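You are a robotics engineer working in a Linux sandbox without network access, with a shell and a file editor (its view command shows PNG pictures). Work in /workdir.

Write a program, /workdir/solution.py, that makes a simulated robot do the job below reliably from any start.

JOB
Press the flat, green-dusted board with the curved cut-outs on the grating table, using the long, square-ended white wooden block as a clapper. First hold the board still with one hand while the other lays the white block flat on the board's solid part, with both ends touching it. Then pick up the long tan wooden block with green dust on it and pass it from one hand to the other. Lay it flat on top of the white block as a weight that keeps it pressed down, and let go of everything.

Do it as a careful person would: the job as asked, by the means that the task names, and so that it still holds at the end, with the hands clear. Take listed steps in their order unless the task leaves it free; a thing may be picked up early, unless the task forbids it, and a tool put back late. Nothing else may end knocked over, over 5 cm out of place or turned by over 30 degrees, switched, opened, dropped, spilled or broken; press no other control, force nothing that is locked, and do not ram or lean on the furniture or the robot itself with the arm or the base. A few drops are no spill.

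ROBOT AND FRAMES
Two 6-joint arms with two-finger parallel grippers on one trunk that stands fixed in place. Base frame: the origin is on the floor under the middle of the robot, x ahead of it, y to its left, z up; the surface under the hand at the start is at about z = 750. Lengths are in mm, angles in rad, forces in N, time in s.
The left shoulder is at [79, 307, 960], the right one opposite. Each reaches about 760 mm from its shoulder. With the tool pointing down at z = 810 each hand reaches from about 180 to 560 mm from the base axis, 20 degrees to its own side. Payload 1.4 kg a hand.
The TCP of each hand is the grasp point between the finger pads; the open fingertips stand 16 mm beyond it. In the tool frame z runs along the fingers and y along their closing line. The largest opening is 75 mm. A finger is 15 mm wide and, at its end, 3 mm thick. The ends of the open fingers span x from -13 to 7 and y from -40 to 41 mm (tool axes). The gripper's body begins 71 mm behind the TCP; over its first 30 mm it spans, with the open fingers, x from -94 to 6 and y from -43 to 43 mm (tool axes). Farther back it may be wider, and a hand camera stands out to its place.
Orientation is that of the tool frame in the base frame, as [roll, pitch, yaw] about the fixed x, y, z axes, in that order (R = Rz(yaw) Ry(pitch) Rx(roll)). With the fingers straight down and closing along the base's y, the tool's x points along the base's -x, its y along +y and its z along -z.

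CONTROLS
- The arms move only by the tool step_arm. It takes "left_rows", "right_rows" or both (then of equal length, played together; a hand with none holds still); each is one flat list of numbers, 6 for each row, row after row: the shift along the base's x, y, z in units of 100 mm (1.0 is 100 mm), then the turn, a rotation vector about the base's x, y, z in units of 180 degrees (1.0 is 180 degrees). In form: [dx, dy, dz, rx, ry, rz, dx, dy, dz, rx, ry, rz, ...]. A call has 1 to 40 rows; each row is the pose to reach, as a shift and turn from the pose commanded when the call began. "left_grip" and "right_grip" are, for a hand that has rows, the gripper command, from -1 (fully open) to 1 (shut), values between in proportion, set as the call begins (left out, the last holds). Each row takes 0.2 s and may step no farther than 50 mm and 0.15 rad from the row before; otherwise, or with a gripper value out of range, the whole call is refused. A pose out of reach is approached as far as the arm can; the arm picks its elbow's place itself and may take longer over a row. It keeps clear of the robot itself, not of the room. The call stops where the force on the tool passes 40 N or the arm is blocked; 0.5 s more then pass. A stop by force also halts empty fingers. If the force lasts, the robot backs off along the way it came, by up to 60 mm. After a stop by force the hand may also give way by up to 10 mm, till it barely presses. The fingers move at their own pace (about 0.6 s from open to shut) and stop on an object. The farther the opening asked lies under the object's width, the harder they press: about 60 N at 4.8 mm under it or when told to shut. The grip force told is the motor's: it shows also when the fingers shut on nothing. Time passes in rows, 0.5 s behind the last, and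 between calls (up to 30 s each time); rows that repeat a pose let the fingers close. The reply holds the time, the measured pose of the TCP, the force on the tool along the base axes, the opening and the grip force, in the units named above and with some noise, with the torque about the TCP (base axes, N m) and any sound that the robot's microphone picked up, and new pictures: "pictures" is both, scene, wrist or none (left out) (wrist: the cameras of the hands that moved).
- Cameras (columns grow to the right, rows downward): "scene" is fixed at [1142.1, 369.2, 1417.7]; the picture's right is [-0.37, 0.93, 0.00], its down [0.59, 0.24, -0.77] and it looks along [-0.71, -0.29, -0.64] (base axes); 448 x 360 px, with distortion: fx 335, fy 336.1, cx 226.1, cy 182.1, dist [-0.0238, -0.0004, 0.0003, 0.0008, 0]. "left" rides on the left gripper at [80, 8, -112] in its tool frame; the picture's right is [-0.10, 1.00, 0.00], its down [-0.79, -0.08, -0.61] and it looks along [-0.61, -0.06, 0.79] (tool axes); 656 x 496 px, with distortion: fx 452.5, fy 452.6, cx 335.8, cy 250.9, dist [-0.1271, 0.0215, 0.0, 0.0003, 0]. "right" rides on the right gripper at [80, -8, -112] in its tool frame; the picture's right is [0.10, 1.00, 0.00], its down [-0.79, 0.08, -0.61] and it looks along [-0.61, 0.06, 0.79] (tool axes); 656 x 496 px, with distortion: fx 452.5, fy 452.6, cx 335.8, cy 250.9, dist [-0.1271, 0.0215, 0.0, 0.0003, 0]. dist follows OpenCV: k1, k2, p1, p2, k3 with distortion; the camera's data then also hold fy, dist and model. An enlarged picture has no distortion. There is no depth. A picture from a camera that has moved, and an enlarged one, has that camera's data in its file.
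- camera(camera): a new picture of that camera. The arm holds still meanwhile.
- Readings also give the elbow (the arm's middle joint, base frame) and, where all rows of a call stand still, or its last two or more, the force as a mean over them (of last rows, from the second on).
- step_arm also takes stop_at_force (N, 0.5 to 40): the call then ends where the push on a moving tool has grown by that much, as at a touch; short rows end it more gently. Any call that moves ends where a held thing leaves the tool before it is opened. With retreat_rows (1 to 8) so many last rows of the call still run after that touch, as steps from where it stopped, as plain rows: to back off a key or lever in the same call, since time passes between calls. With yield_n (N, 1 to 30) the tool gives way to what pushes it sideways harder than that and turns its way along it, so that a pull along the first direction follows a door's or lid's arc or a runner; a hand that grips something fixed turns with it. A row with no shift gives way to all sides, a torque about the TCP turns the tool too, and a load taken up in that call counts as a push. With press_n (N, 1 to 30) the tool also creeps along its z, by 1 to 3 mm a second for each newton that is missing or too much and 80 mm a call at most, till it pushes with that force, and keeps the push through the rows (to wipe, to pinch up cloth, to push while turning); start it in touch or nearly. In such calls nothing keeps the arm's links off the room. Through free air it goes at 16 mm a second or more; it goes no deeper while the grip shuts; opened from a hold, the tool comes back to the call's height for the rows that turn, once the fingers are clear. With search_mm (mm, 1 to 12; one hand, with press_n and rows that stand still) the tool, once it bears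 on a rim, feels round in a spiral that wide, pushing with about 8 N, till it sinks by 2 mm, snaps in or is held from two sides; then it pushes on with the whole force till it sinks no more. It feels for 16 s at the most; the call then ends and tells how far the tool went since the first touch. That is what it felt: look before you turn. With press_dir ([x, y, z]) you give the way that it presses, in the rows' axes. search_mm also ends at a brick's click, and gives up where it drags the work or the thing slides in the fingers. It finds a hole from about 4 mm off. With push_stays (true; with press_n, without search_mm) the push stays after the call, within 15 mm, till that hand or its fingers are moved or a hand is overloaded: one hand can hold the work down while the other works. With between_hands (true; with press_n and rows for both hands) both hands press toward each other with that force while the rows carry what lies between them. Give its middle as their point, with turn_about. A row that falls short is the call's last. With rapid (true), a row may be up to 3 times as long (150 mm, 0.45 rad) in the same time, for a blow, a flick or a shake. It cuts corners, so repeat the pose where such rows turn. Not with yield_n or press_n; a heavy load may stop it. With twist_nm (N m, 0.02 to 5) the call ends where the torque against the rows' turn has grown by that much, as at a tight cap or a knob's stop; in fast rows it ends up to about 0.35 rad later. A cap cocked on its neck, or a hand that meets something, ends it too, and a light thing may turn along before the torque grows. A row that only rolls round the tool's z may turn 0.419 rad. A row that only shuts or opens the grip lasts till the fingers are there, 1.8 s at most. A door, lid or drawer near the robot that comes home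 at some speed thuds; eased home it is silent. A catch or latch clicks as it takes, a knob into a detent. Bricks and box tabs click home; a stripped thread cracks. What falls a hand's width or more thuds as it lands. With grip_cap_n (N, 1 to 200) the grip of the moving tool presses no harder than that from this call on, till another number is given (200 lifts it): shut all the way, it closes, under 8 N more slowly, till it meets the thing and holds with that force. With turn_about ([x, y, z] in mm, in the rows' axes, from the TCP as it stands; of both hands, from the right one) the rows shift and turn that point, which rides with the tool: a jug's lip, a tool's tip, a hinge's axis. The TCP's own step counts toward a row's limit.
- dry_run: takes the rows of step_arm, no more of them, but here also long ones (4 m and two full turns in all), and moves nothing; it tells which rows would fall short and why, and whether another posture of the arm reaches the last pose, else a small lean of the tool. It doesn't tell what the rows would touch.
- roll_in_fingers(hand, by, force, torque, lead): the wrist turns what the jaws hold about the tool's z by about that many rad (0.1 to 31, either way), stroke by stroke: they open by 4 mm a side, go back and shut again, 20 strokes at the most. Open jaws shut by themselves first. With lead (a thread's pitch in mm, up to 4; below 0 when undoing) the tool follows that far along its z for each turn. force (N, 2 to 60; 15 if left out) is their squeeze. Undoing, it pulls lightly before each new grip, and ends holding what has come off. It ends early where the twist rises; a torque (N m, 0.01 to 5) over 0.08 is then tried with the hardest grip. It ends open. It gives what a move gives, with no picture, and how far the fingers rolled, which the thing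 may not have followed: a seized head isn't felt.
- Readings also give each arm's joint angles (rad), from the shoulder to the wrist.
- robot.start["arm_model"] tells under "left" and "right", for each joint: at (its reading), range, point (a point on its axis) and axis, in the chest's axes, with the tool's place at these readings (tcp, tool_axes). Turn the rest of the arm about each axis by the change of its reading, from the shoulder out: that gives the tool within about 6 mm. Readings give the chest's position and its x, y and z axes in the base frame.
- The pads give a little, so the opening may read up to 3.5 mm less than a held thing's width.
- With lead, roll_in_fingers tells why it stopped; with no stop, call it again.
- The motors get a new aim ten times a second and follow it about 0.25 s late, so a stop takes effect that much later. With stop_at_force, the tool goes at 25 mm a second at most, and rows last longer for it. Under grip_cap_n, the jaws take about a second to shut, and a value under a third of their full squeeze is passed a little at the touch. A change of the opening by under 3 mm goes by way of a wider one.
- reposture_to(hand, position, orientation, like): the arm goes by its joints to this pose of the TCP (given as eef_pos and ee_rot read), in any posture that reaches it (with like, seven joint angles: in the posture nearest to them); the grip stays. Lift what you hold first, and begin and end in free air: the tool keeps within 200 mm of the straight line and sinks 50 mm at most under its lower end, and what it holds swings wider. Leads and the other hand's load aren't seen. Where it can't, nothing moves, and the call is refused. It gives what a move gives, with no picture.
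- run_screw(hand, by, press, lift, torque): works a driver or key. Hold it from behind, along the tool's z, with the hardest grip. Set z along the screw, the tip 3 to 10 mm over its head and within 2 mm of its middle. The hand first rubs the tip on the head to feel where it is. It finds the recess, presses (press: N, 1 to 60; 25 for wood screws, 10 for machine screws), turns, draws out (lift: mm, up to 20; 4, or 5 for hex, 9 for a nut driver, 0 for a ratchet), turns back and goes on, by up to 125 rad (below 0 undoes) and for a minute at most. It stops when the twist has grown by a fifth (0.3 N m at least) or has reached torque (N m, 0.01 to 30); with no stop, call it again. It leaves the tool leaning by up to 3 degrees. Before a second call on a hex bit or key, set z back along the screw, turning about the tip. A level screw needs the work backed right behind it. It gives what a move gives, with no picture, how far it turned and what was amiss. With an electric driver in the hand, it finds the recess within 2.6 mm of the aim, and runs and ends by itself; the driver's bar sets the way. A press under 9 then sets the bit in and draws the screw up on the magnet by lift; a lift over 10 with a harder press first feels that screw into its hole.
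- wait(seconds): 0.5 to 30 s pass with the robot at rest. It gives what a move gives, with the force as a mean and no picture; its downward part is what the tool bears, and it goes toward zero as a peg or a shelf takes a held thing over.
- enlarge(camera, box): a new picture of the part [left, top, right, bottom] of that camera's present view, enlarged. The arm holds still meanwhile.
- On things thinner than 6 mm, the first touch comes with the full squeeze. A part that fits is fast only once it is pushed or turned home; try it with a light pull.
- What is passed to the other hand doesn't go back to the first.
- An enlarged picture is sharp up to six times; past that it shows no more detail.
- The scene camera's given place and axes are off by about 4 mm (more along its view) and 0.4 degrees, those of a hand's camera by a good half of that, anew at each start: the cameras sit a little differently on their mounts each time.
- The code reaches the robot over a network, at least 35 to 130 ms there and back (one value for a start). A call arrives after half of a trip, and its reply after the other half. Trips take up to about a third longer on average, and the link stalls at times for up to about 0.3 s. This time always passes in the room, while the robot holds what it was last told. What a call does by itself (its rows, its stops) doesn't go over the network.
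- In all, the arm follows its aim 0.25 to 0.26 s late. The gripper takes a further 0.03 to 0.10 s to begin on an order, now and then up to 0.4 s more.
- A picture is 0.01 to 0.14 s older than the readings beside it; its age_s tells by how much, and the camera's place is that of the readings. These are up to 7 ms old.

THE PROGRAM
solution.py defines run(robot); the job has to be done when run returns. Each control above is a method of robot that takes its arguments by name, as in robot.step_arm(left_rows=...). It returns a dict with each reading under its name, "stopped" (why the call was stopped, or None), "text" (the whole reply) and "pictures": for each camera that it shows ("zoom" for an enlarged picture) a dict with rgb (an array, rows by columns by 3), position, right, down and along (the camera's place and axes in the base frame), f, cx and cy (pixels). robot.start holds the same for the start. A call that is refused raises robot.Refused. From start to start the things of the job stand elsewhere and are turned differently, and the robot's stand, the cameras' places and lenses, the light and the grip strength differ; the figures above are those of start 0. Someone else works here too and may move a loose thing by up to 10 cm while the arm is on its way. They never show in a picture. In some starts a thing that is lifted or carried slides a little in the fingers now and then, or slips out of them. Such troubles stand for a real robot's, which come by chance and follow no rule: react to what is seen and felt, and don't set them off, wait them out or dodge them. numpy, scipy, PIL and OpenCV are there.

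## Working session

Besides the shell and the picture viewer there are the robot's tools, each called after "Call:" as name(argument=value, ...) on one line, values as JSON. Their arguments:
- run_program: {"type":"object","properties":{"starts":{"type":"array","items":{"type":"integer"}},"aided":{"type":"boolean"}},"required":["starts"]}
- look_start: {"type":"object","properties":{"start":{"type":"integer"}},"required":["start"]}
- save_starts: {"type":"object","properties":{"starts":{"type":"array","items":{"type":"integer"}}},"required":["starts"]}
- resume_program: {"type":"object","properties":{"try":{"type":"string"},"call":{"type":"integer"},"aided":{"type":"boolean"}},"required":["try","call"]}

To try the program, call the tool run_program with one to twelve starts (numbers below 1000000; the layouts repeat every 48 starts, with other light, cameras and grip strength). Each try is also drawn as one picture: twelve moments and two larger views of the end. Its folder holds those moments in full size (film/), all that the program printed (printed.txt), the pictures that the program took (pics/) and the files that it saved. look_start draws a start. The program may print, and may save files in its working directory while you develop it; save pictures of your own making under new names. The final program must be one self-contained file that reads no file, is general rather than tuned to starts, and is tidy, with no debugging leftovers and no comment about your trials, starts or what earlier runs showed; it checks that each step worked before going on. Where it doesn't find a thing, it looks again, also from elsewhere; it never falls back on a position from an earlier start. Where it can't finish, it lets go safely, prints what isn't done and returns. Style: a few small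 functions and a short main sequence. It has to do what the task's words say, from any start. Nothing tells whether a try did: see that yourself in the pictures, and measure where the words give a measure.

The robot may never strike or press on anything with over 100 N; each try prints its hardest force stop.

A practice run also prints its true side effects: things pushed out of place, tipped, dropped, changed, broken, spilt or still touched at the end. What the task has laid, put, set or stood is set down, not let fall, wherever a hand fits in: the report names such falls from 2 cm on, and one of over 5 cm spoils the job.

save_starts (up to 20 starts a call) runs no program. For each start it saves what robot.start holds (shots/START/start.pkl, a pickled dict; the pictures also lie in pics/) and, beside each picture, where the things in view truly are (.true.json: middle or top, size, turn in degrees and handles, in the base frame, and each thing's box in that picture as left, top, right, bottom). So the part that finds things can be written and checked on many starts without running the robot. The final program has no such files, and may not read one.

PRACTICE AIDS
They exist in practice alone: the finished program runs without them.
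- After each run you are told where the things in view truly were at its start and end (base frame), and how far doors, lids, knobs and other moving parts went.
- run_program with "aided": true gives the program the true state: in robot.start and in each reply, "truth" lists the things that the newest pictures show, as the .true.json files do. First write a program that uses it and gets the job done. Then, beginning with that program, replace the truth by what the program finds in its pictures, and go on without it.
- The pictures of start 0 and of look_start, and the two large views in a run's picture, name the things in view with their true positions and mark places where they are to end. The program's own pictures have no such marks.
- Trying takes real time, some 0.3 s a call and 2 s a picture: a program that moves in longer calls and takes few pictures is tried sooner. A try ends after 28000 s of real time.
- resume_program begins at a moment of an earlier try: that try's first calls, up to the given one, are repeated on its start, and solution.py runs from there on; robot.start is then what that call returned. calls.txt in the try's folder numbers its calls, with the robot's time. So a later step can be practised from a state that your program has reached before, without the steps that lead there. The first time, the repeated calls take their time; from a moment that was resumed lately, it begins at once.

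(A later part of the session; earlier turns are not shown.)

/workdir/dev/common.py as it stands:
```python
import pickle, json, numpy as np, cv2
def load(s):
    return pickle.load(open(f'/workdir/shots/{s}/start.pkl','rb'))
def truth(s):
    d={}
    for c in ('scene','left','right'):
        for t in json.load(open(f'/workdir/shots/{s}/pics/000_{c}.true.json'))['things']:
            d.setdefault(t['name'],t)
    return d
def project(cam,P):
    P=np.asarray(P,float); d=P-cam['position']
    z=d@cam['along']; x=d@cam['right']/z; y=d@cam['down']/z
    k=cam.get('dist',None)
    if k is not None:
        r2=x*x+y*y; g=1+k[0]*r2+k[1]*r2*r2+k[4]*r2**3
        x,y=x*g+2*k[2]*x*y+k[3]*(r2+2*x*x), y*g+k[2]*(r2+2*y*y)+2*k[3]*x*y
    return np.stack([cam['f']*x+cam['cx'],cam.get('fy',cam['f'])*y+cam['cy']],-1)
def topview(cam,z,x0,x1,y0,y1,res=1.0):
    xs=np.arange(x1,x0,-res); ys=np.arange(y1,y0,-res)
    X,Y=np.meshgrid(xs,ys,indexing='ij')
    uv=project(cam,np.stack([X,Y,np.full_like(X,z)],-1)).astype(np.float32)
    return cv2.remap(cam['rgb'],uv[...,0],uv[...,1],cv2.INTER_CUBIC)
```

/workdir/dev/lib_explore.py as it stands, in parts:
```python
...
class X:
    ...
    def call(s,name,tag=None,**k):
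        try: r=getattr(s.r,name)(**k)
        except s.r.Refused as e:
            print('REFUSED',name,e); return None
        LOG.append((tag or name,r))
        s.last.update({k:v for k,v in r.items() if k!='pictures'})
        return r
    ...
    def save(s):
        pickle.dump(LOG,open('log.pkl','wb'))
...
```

View /workdir/dev/a.png

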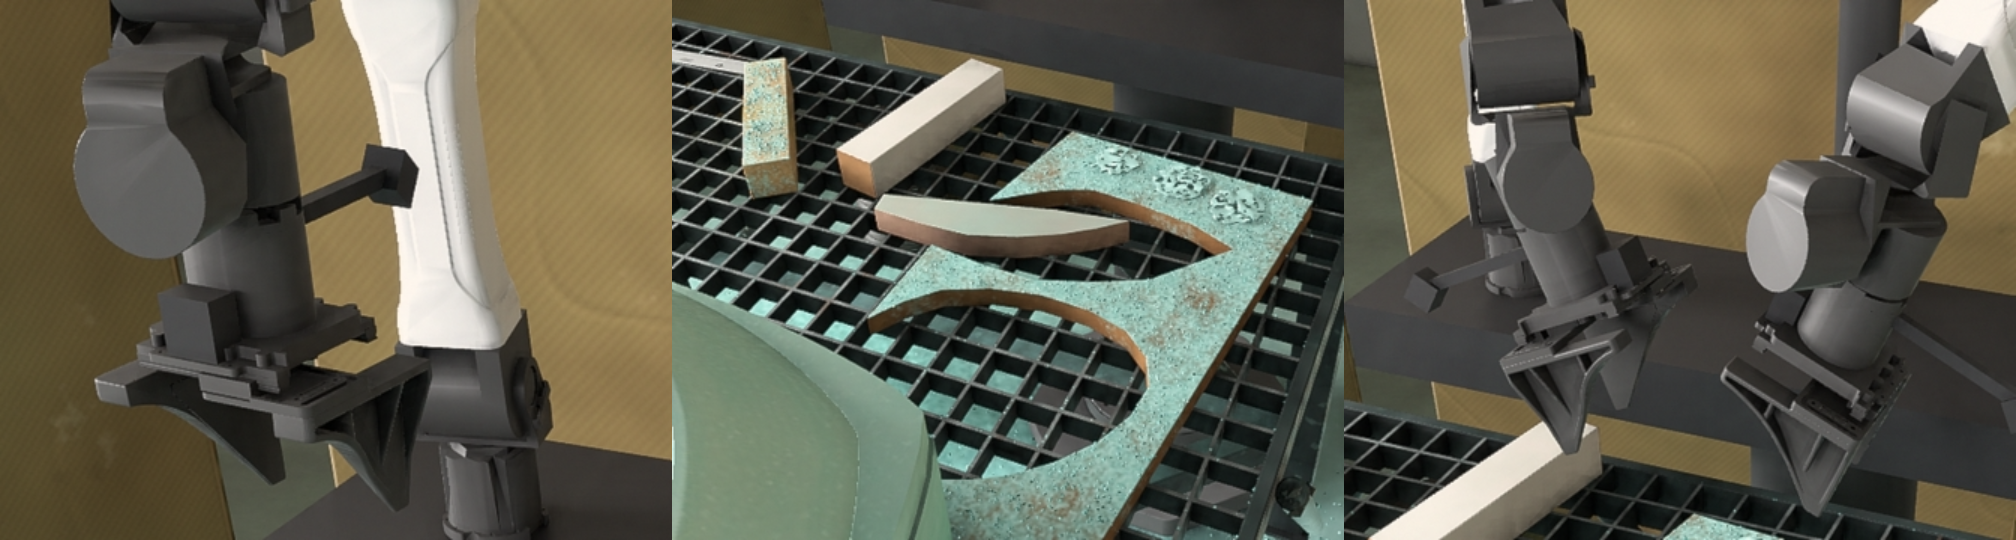

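View /workdir/dev/b.png

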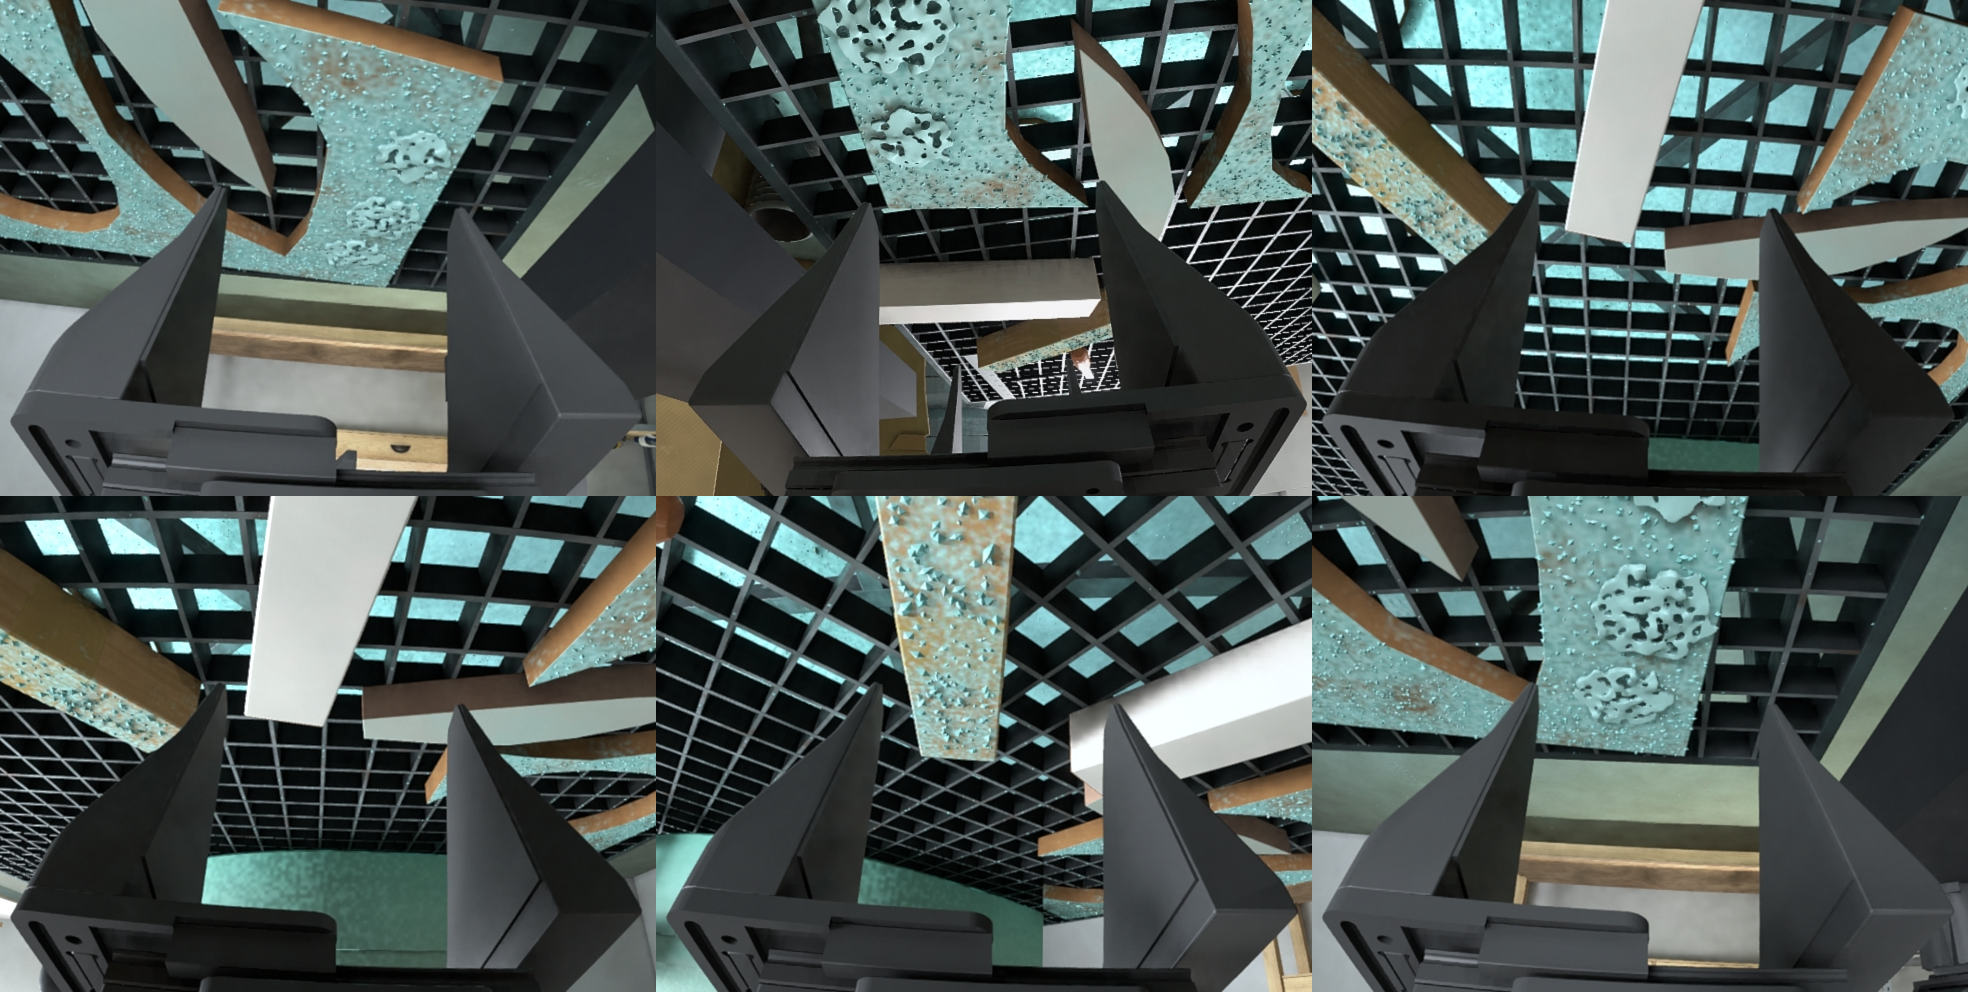

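```bash
cd /workdir/dev; cat > grid.py <<'E'
from common import *
from scipy.spatial.transform import Rotation as Rot
def axes(c): return np.array([c['right'],c['down'],c['along']])
def rays(c,uv):
    K=np.array([[c['f'],0,c['cx']],[0,c.get('fy',c['f']),c['cy']],[0,0,1]])
    xy=cv2.undistortPoints(np.asarray(uv,np.float64).reshape(-1,1,2),K,c.get('dist',np.zeros(5))).reshape(-1,2)
    return np.c_[xy,np.ones(len(xy))]@axes(c)
def turned(c,R,about):
    d=dict(c)
    for k in ('right','down','along'): d[k]=R.apply(c[k])
    d['position']=about+R.apply(c['position']-about)
    return d
def level(c,dbg=False):
    g=cv2.cvtColor(c['rgb'],cv2.COLOR_RGB2GRAY)
    g=(255*np.sqrt(g/255.)).astype(np.uint8)
    seg=cv2.createLineSegmentDetector().detect(g)[0].reshape(-1,4)
    a,b=rays(c,seg[:,:2]),rays(c,seg[:,2:])
    L=np.hypot(*(seg[:,:2]-seg[:,2:]).T)
    keep=L>12
    a,b,L,seg=a[keep],b[keep],L[keep],seg[keep]
    n=np.cross(a,b); n/=np.linalg.norm(n,axis=1)[:,None]
    mid=a+b; mid/=np.linalg.norm(mid,axis=1)[:,None]
    R=Rot.identity()
    for s in [6,5,4,3,3,2,2,1.5,1,1,0.7,0.7,0.5,0.5]:
        m=R.apply(n); md=R.apply(mid)
        lever=np.sqrt(1-md[:,:2]**2)
        e=m[:,:2]/lever
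        k=np.argmin(abs(e),1); i=np.arange(len(k))
        r=e[i,k]; J=np.cross(m,np.eye(3)[k])/lever[i,k][:,None]
        w=np.minimum(L,60)/(1+(r/np.radians(s))**2)**2
        H=(J*w[:,None]).T@J
        R=Rot.from_rotvec(-np.linalg.solve(H+np.eye(3)*1e-3,(J*w[:,None]).T@r))*R
    if dbg: return R,H,seg,k,r
    return R,H
def ridges(c,x0,x1,y0,y1):
    tv=topview(c,750,x0,x1,y0,y1,1.0).astype(np.float32)
    return tv
if __name__=='__main__':
    for s in range(0,48,2):
        st=load(s)
        out=[]
        for h in ('scene','right','left'):
            R,H=level(st['pictures'][h]); out.append('%s %s %5.0f'%(h,np.round(np.degrees(R.as_rotvec()),1),np.linalg.eigvalsh(H)[0]))
        print(s,*out,sep=' | ')
    L=pickle.load(open('../runs/004_start0/log.pkl','rb'))
    for t,r in L:
        for h in ('left','right','zoom'):
            if h in r.get('pictures',{}):
                R,H=level(r['pictures'][h]); 
                if h=='zoom': print(h,np.round(np.degrees(R.as_rotvec()),2),round(np.linalg.eigvalsh(H)[0])); continue
                T=Rot.from_euler('xyz',r[h+'_ee_rot'])
                print(t,h,r[h+'_eef_pos'],np.round(np.degrees(R.as_rotvec()),1),'tool',np.round(np.degrees(T.inv().apply(R.as_rotvec())),1),round(np.linalg.eigvalsh(H)[0]))
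E
python3 grid.py
```

```text
0 | scene [ 0.1  1.7 -0.6]    75 | right [-1.2 -2.9 -2.5]   365 | left [-0.9 -1.2 -1.7]   484
2 | scene [ 0.5  0.7 -0.6]    34 | right [-0.9 -0.1 -2.5]   272 | left [-0.6  0.  -0.3]   385
4 | scene [ 0.1  0.1 -0.2]    76 | right [-1.4  1.2 -1.1]   457 | left [0.4 2.  1.3]   188
6 | scene [ 0.4  1.5 -0.5]    36 | right [-0.6 -3.4  0.1]   238 | left [-0.6 -0.2 -0.3]   533
8 | scene [ 0.2 -0.4 -0.4]   101 | right [ 0.5  0.5 -6.1]   283 | left [-0.5 -0.1 -0.3]   297
10 | scene [-0.3 -0.5  0.2]    30 | right [-0.7  0.2 -0.2]   514 | left [-0.2 -0.2  0.5]   459
12 | scene [ 0.2 -0.   0. ]    69 | right [ 0.4  1.6 -6.5]   252 | left [-0.4 -0.1 -0.2]   423
14 | scene [0.4 0.2 0.2]    33 | right [-0.4 -2.   4.8]   377 | left [-0.7  0.1  0.2]   451
16 | scene [ 0.9  1.7 -1.5]    34 | right [-0.5  1.5 -1.5]   368 | left [-0.4 -0.   0.1]   378
18 | scene [ 0.5  1.3 -0.5]    56 | right [ 0.2 -0.  -0. ]   551 | left [-0.6 -0.1 -0. ]   413
20 | scene [ 0.   0.3 -0.1]    30 | right [ 3.6  0.8 -1.8]   499 | left [1.7 2.6 4.4]   347
22 | scene [ 0.6 13.3 -1.8]   102 | right [-2.9  0.3  0.5]   448 | left [-1.1 -1.5 -1.5]   446
24 | scene [0.6 0.3 0. ]    34 | right [ 0.1 -0.3  2.5]   375 | left [-0.4  0.9  0.9]   177
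26 | scene [-0.7 -0.1  0.1]    57 | right [-0.5 -1.8 -2. ]   348 | left [-0.9 -0.5 -1.2]   490
28 | scene [ 0.5  0.4 -0.7]    35 | right [0.8 0.1 0.1]   711 | left [-1.2 -1.1 -0.8]   357
30 | scene [ 0.3 -0.4 -0.2]    26 | right [-2.1  0.  -0.5]   334 | left [-1.  -0.7 -0.2]   386
32 | scene [ 0.  -0.3 -0. ]    33 | right [ 1.3 -1.8  2.9]   605 | left [0.5 0.6 1.2]   316
34 | scene [-0.   0.   0.1]    16 | right [-0.6  4.   3.3]   312 | left [-2.  -2.8 -3. ]   430
36 | scene [-0.  -2.9  0.2]    22 | right [-2.5  0.8  0.4]   314 | left [-2.1 -2.6 -3.3]   315
38 | scene [ 0.6  0.4 -0.9]   102 | right [ 0.5  0.6 -1.3]   530 | left [-0.4  0.2  0.6]   251
40 | scene [ 0.4 -0.9 -0.2]     9 | right [-0.4 -0.5 -1.2]   308 | left [-0.9 -0.3 -0. ]   463
42 | scene [ 0.4  0.  -0.2]    78 | right [-0.4  0.5 -0.1]   387 | left [0.1 0.4 0.1]   714
44 | scene [-0.4 -0.3  0.4]    44 | right [-1.4  0.  -3.4]   334 | left [-0.9 -0.9 -1.1]   368
46 | scene [-0.5  1.3  0.4]    23 | right [-2.4  1.6  0.9]   235 | left [-2.2 -1.3  1.9]   451
start left [297.3, 405.5, 951.4] [-0.9 -1.2 -1.7] tool [ 0.9 -1.2  1.7] 484
start right [312.9, -238.5, 1005.7] [-1.2 -2.9 -2.5] tool [ 1.2 -2.9  2.5] 365
zoom [-9.37 -5.8  20.77] 6
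zoom [-0.11 -0.   -0.27] 84
hand right [332.6, -90.4, 903.7] [-0.2 -1.3 -2.6] tool [2.2 0.2 1.8] 645
hand left [330.7, 108.7, 901.0] [ 1.7 -1.6 -1.5] tool [-0.8  1.7  2. ] 1122
zoom [ 1.11  2.52 -2.44] 9
h right [285.8, -198.4, 942.4] [-0.7 -3.1 -2.2] tool [ 0.7 -3.1  2.2] 538
h right [290.3, -199.7, 949.9] [-0.7 -2.9 -2.2] tool [ 0.7 -2.9  2.2] 566
h right [293.1, -201.7, 875.1] [ 0.4 -3.  -2.7] tool [ 0.6 -3.   2.7] 1298
h right [326.4, -378.9, 868.1] [-1.  -1.5 -2.5] tool [ 2.4 -0.6  1.8] 988
h right [292.4, 58.9, 873.0] [ 1.  -1.5 -2.6] tool [ 2.2 -1.1  2. ] 335
h left [292.9, 132.5, 873.6] [ 1.7 -1.6 -1.7] tool [-0.8  1.8  2.1] 843
```

```bash
cd /workdir/dev; cat > g2.py <<'E'
from grid import *
L=pickle.load(open('../runs/004_start0/log.pkl','rb'))
def lattice(c,pitches,half=260):
    p=c['position']; a=c['along']; mid=p+a*(750-p[2])/a[2]
    if p[2]<1200: mid=p+(mid-p)*min(1,150/np.hypot(*(mid-p)[:2]))
    x0,y0=np.round(mid[:2])-half
    tv=topview(c,750,x0,x0+2*half,y0,y0+2*half)
    g=np.sqrt(tv.mean(2)).astype(np.float32)
    xs=np.arange(x0+2*half,x0,-1); ys=np.arange(y0+2*half,y0,-1)
    out=[]
    for ax,cs in ((0,xs),(1,ys)):
        gg=cv2.blur(g,(9,1) if ax==0 else (1,9))
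        rid=np.clip(np.minimum(gg-np.roll(gg,4,ax),gg-np.roll(gg,-4,ax)),0,2)
        prof=rid.sum(1-ax)
        best=[]
        for P in pitches:
            ph=np.arange(0,P,0.25)
            sc=(prof[None]*np.exp(-0.5*(((cs[None]-p[ax]-ph[:,None]+P/2)%P-P/2)/1.5)**2)).sum(1)/prof.sum()
            best.append((sc.max(),P,ph[sc.argmax()]))
        out.append(max(best))
    return tv,out
ims=[]
for t,r in L:
    for h in ('left','right','zoom'):
        if h in r.get('pictures',{}):
            c=r['pictures'][h]
            R,H=level(c)
            if np.linalg.eigvalsh(H)[0]<50: continue
            c2=turned(c,R,np.array(r[h+'_eef_pos']) if h!='zoom' else c['position'])
            tv,o=lattice(c2,np.arange(34,50,0.05))
            print(t,h,c2['position'].round(1),[np.round(a,2).tolist() for a in o])
            ims.append(tv)
cv2.imwrite('a.png',np.vstack([np.hstack(ims[:3]),np.hstack(ims[4:7])])[:,:,::-1])
E
python3 g2.py
```

```text
start left [ 217.2  416.1 1061.1] [[0.17, 35.35, 17.75], [0.17, 34.35, 32.0]]
start right [ 227.1 -241.7 1113.3] [[0.24, 44.85, 37.0], [0.41, 44.75, 36.25]]
enlarge zoom [1142.1  369.2 1417.7] [[0.39, 45.8, 26.25], [0.38, 44.95, 12.0]]
hand right [ 330.8 -210.4  970.9] [[0.33, 45.1, 18.25], [0.41, 44.8, 5.5]]
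hand left [340.6 225.8 971.8] [[0.44, 45.15, 5.75], [0.39, 44.65, 12.25]]
h right [ 201.1 -204.  1050.5] [[0.22, 46.15, 14.75], [0.37, 44.85, 42.25]]
h right [ 204.2 -203.7 1057.3] [[0.22, 44.65, 16.25], [0.38, 44.75, 41.75]]
h right [ 174.5 -205.4  945. ] [[0.46, 45.3, 39.75], [0.45, 44.45, 0.0]]
h right [ 233.5 -447.1  944. ] [[0.49, 45.5, 27.5], [0.52, 44.6, 24.75]]
h right [283.  -56.9 947.3] [[0.28, 45.55, 23.5], [0.3, 45.5, 26.25]]
h left [309.8 241.7 954.8] [[0.41, 45.0, 35.25], [0.43, 44.5, 41.25]]
```

View /workdir/dev/a.png

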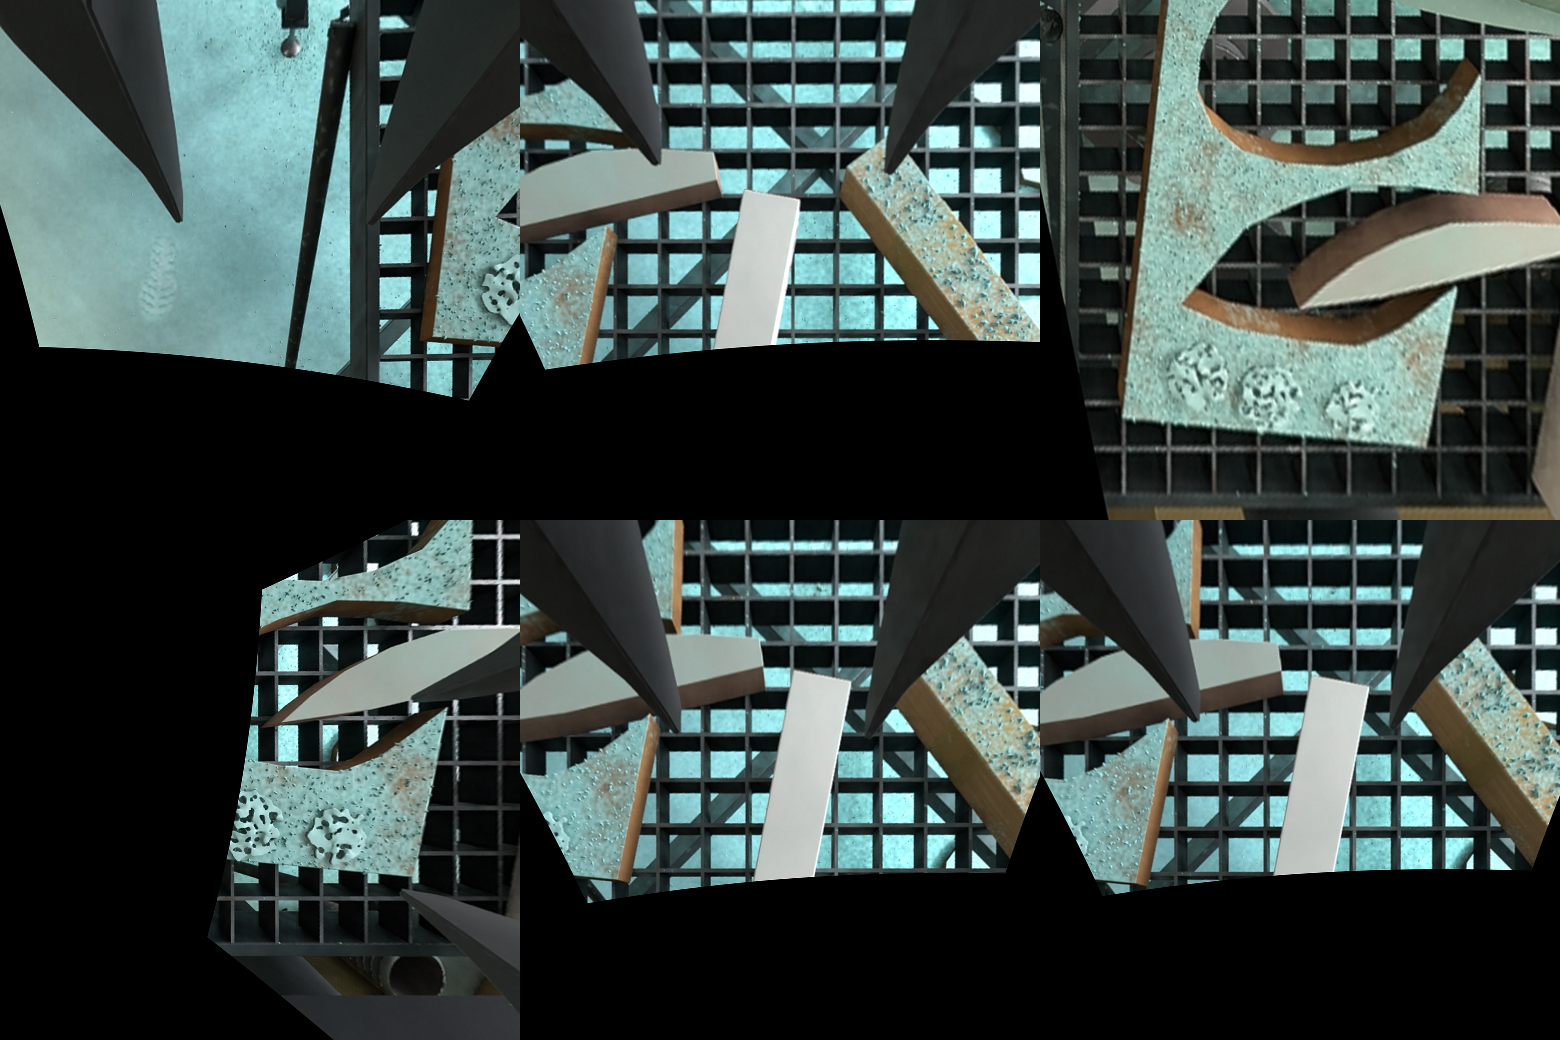

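```bash
cd /workdir/dev; cat > kin.py <<'E'
from common import *
from scipy.spatial.transform import Rotation as Rot
from scipy.optimize import least_squares
st0=load(0)
IDX=[0,1,3,4,5,6]
def fk(m,q,chest=np.array([0,0,960.])):
    R=np.eye(3); t=np.zeros(3)
    for i in IDX:
        a=np.array(m['axis'][i]); p=np.array(m['point'][i])
        Ri=Rot.from_rotvec(a/np.linalg.norm(a)*(q[i]-m['at'][i])).as_matrix()
        t=R@(p-Ri@p)+t; R=R@Ri
    return R@np.array(m['tcp'])+t+chest, R@np.array(m['tool_axes']).T
def tool(heading,lean=0):
    return Rot.from_euler('z',heading,degrees=True)*Rot.from_euler('y',-lean,degrees=True)*Rot.from_euler('y',180,degrees=True)
def ik(h,p,R):
    m=st0['arm_model'][h]; rg=np.array(m['range'])[IDX]
    def full(x): q=np.zeros(7); q[IDX]=x; return q
    def f(x):
        pp,RR=fk(m,full(x)); return np.r_[pp-p,200*(Rot.from_matrix(RR)*R.inv()).as_rotvec()]
    r=least_squares(f,np.array(m['at'])[IDX],bounds=(rg[:,0],rg[:,1]))
    return r.x,np.linalg.norm(r.fun)
if __name__=='__main__':
    for s in (18,19,21,24,25,13,9,11,22,3):
        c=truth(s)['routed offcut']['centre']
        p=np.array([c[0]-238,c[1]+25,772+24])
        for dz in (0,60):
            print(s,p,dz,[ (l,)+(lambda x,e:(round(x[2],2),round(e)))(*ik('right',p+[0,0,dz],tool(85,l))) for l in (0,10,15,20,25,30)].__repr__().replace('np.float64',''))
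E
python3 kin.py
```

```text
18 [499.  82. 796.] 0 [(0, (0.24), 53), (10, (0.24), 33), (15, (0.24), 23), (20, (0.24), 14), (25, (0.24), 4), (30, (0.59), 0)]
18 [499.  82. 796.] 60 [(0, (0.24), 60), (10, (0.24), 41), (15, (0.24), 31), (20, (0.24), 21), (25, (0.24), 12), (30, (0.24), 2)]
19 [434. 192. 796.] 0 [(0, (0.24), 79), (10, (0.24), 56), (15, (0.24), 45), (20, (0.24), 33), (25, (0.24), 22), (30, (0.24), 11)]
19 [434. 192. 796.] 60 [(0, (0.24), 86), (10, (0.24), 63), (15, (0.24), 52), (20, (0.24), 40), (25, (0.24), 29), (30, (0.24), 18)]
21 [432. 182. 796.] 0 [(0, (0.24), 73), (10, (0.24), 50), (15, (0.24), 39), (20, (0.24), 28), (25, (0.24), 16), (30, (0.24), 5)]
21 [432. 182. 796.] 60 [(0, (0.24), 80), (10, (0.24), 58), (15, (0.24), 46), (20, (0.24), 35), (25, (0.24), 23), (30, (0.24), 12)]
24 [494. 132. 796.] 0 [(0, (0.24), 73), (10, (0.24), 52), (15, (0.24), 42), (20, (0.24), 32), (25, (0.24), 22), (30, (0.24), 11)]
24 [494. 132. 796.] 60 [(0, (0.24), 80), (10, (0.24), 60), (15, (0.24), 49), (20, (0.24), 39), (25, (0.24), 29), (30, (0.24), 18)]
25 [481. 132. 796.] 0 [(0, (0.24), 68), (10, (0.24), 47), (15, (0.24), 36), (20, (0.24), 26), (25, (0.24), 15), (30, (0.24), 5)]
25 [481. 132. 796.] 60 [(0, (0.24), 75), (10, (0.24), 54), (15, (0.24), 44), (20, (0.24), 33), (25, (0.24), 23), (30, (0.24), 12)]
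13 [467. 132. 796.] 0 [(0, (0.24), 62), (10, (0.24), 41), (15, (0.24), 30), (20, (0.24), 19), (25, (0.24), 9), (30, (0.42), 0)]
13 [467. 132. 796.] 60 [(0, (0.24), 69), (10, (0.24), 48), (15, (0.24), 37), (20, (0.24), 27), (25, (0.24), 16), (30, (0.24), 6)]
9 [330. 192. 796.] 0 [(0, (0.24), 45), (10, (0.24), 21), (15, (0.24), 8), (20, (0.56), 0), (25, (0.88), 0), (30, (1.08), 0)]
9 [330. 192. 796.] 60 [(0, (0.24), 53), (10, (0.24), 28), (15, (0.24), 16), (20, (0.24), 4), (25, (0.7), 0), (30, (0.96), 0)]
11 [389. 182. 796.] 0 [(0, (0.24), 58), (10, (0.24), 34), (15, (0.24), 23), (20, (0.24), 11), (25, (0.38), 0), (30, (0.79), 0)]
11 [389. 182. 796.] 60 [(0, (0.24), 66), (10, (0.24), 42), (15, (0.24), 30), (20, (0.24), 19), (25, (0.24), 7), (30, (0.59), 0)]
22 [296.  55. 796.] 0 [(0, (1.25), 0), (10, (1.51), 0), (15, (1.63), 0), (20, (1.74), 0), (25, (1.84), 0), (30, (1.94), 0)]
22 [296.  55. 796.] 60 [(0, (1.13), 0), (10, (1.41), 0), (15, (1.53), 0), (20, (1.64), 0), (25, (1.74), 0), (30, (1.85), 0)]
3 [346.  29. 796.] 0 [(0, (1.19), 0), (10, (1.45), 0), (15, (1.56), 0), (20, (1.66), 0), (25, (1.76), 0), (30, (1.85), 0)]
3 [346.  29. 796.] 60 [(0, (1.07), 0), (10, (1.34), 0), (15, (1.46), 0), (20, (1.56), 0), (25, (1.67), 0), (30, (1.76), 0)]
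```

```bash
cd /workdir; cat dev/lib_explore.py > solution.py; cat >> solution.py <<'E'
def project(cam,P):
    P=np.asarray(P,float); d=P-cam['position']
    z=d@cam['along']; x=d@cam['right']/z; y=d@cam['down']/z
    return np.stack([cam['f']*x+cam['cx'],cam.get('fy',cam['f'])*y+cam['cy']],-1)
def zoom(x,c,half,tag):
    cam=x.r.start['pictures']['scene']
    uv=project(cam,[[c[0]+a*half[0],c[1]+b*half[1],780] for a in (-1,1) for b in (-1,1)])
    lo=np.clip(uv.min(0),0,[448,360]); hi=np.clip(uv.max(0),0,[448,360])
    x.call('enlarge',tag,camera='scene',box=[int(lo[0]),int(lo[1]),int(hi[0]),int(hi[1])])
def run(robot):
    x=X(robot)
    T={t['name']:t for t in robot.start['truth']}
    b=T['routed offcut']['centre']
    zoom(x,[b[0]-130,b[1]],[170,180],'near')
    zoom(x,[b[0]+130,b[1]],[170,180],'far')
    zoom(x,[400,-280],[270,300],'blocks')
    zoom(x,[500,100],[290,260],'board')
    x.save()
E
```

```text
(no output)
```

Call:
run_program(starts=[2,3,12,26,24,44], aided=true)

```text
start 2: the program ran to its end; ended at 0 s after 4 calls; force stops 0; side effects: none; picture: runs/005_start2/film.png
truly, at the start (base frame, mm): routed offcut middle [622.0, 57.0, 761.0], turned 180.0 degrees; white wooden block middle [388.0, -170.0, 774.0], turned 180.0 degrees; dusty wooden block middle [353.0, -391.0, 772.0], turned -87.0 degrees; thin wooden sliver middle [491.0, -10.0, 764.0], turned 180.0 degrees
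truly, at the end (base frame, mm): routed offcut middle [622.0, 57.0, 761.0], turned 180.0 degrees; white wooden block middle [388.0, -170.0, 774.0], turned 180.0 degrees; dusty wooden block middle [353.0, -391.0, 772.0], turned -87.0 degrees; thin wooden sliver middle [491.0, -10.0, 764.0], turned 180.0 degrees

start 3: the program ran to its end; ended at 1 s after 4 calls; force stops 0; side effects: none; picture: runs/005_start3/film.png
truly, at the start (base frame, mm): routed offcut middle [584.0, 4.0, 761.0], turned -180.0 degrees; white wooden block middle [360.0, -259.0, 774.0], turned 0.0 degrees; dusty wooden block middle [269.0, -438.0, 772.0], turned 75.0 degrees; thin wooden sliver middle [476.0, -93.0, 764.0], turned 180.0 degrees
truly, at the end (base frame, mm): routed offcut middle [584.0, 4.0, 761.0], turned -180.0 degrees; white wooden block middle [360.0, -259.0, 774.0], turned 0.0 degrees; dusty wooden block middle [269.0, -438.0, 772.0], turned 75.0 degrees; thin wooden sliver middle [476.0, -93.0, 764.0], turned 180.0 degrees

start 12: the program ran to its end; ended at 0 s after 4 calls; force stops 0; side effects: none; picture: runs/005_start12/film.png
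truly, at the start (base frame, mm): routed offcut middle [626.0, 107.0, 761.0], turned 180.0 degrees; white wooden block middle [398.0, -135.0, 774.0], turned 10.0 degrees; dusty wooden block middle [445.0, -301.0, 772.0], turned -139.0 degrees; thin wooden sliver middle [495.0, 40.0, 764.0], turned 180.0 degrees
truly, at the end (base frame, mm): routed offcut middle [626.0, 107.0, 761.0], turned 180.0 degrees; white wooden block middle [398.0, -135.0, 774.0], turned 10.0 degrees; dusty wooden block middle [445.0, -301.0, 772.0], turned -139.0 degrees; thin wooden sliver middle [495.0, 40.0, 764.0], turned 180.0 degrees

start 26: the program ran to its end; ended at 0 s after 4 calls; force stops 0; side effects: none; picture: runs/005_start26/film.png
truly, at the start (base frame, mm): routed offcut middle [634.0, 120.0, 761.0], turned 180.0 degrees; white wooden block middle [397.0, -132.0, 774.0], turned 14.0 degrees; dusty wooden block middle [469.0, -284.0, 772.0], turned -147.0 degrees; thin wooden sliver middle [526.0, 78.0, 764.0], turned 180.0 degrees
truly, at the end (base frame, mm): routed offcut middle [634.0, 120.0, 761.0], turned 180.0 degrees; white wooden block middle [397.0, -132.0, 774.0], turned 14.0 degrees; dusty wooden block middle [469.0, -284.0, 772.0], turned -147.0 degrees; thin wooden sliver middle [526.0, 78.0, 764.0], turned 180.0 degrees

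start 24: the program ran to its end; ended at 0 s after 4 calls; force stops 0; side effects: none; picture: runs/005_start24/film.png
truly, at the start (base frame, mm): routed offcut middle [732.0, 107.0, 761.0], turned 180.0 degrees; white wooden block middle [360.0, -71.0, 774.0], turned 86.0 degrees; dusty wooden block middle [467.0, -291.0, 772.0], turned -168.0 degrees
truly, at the end (base frame, mm): routed offcut middle [732.0, 107.0, 761.0], turned 180.0 degrees; white wooden block middle [360.0, -71.0, 774.0], turned 86.0 degrees; dusty wooden block middle [467.0, -291.0, 772.0], turned -168.0 degrees

start 44: the program ran to its end; ended at 0 s after 4 calls; force stops 0; side effects: none; picture: runs/005_start44/film.png
truly, at the start (base frame, mm): routed offcut middle [608.0, 107.0, 761.0], turned 180.0 degrees; white wooden block middle [358.0, -126.0, 774.0], turned 175.0 degrees; dusty wooden block middle [456.0, -332.0, 772.0], turned -133.0 degrees; thin wooden sliver middle [527.0, 34.0, 764.0], turned 176.0 degrees; wood file middle [508.0, -598.0, 765.0], turned -81.0 degrees
truly, at the end (base frame, mm): routed offcut middle [608.0, 107.0, 761.0], turned 180.0 degrees; white wooden block middle [358.0, -126.0, 774.0], turned 175.0 degrees; dusty wooden block middle [456.0, -332.0, 772.0], turned -133.0 degrees; thin wooden sliver middle [527.0, 34.0, 764.0], turned 176.0 degrees; wood file middle [508.0, -598.0, 765.0], turned -81.0 degrees
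```

```bash
cd /workdir/dev; cat > g3.py <<'E'
from grid import *
OUT=np.array([(-262,168),(286,112),(268,55),(242,12),(208,-22),(196,8),(160,52),(110,88),(55,95),(15,76),(-8,40),(-18,-10),(-14,-70),(10,-120),(62,-170),(-48,-172),(-38,-95),(-40,-48),(-78,40),(-152,108),(-176,45),(-190,-50),(-172,-90),(-135,-142),(-286,-122)],float)
ims=[]
for s in (2,12):
    L=dict(pickle.load(open(f'../runs/005_start{s}/log.pkl','rb')))
    b=truth(s)['routed offcut']['centre']
    acc=[]
    for t in ('near','far'):
        c=L[t]['pictures']['zoom']; R,H=level(c); print(s,t,np.degrees(R.as_rotvec()).round(2))
        acc.append(topview(c,772,b[0]-310,b[0]+310,b[1]-200,b[1]+200,0.5))
    im=acc[0].copy(); im[:560]=acc[1][:560]
    for v in range(-300,301,50):
        cv2.line(im,(0,(310-v)*2),(12,(310-v)*2),(255,255,0)); cv2.putText(im,str(v),(14,(310-v)*2+4),0,0.4,(255,255,0))
        cv2.line(im,((200-v)*2,0),((200-v)*2,12),(255,255,0)); cv2.putText(im,str(v),((200-v)*2-10,24),0,0.4,(255,255,0))
    cv2.polylines(im,[np.c_[(200-OUT[:,1])*2,(310-OUT[:,0])*2].astype(np.int32)],True,(255,0,255))
    ims.append(im)
cv2.imwrite('a.png',np.hstack(ims)[:,:,::-1])
E
python3 g3.py
```

```text
2 near [-0.34  0.13  0.01]
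2 far [ 0.58 -0.04 -0.08]
12 near [0.22 0.1  0.07]
12 far [-0.04  0.31  0.24]
```

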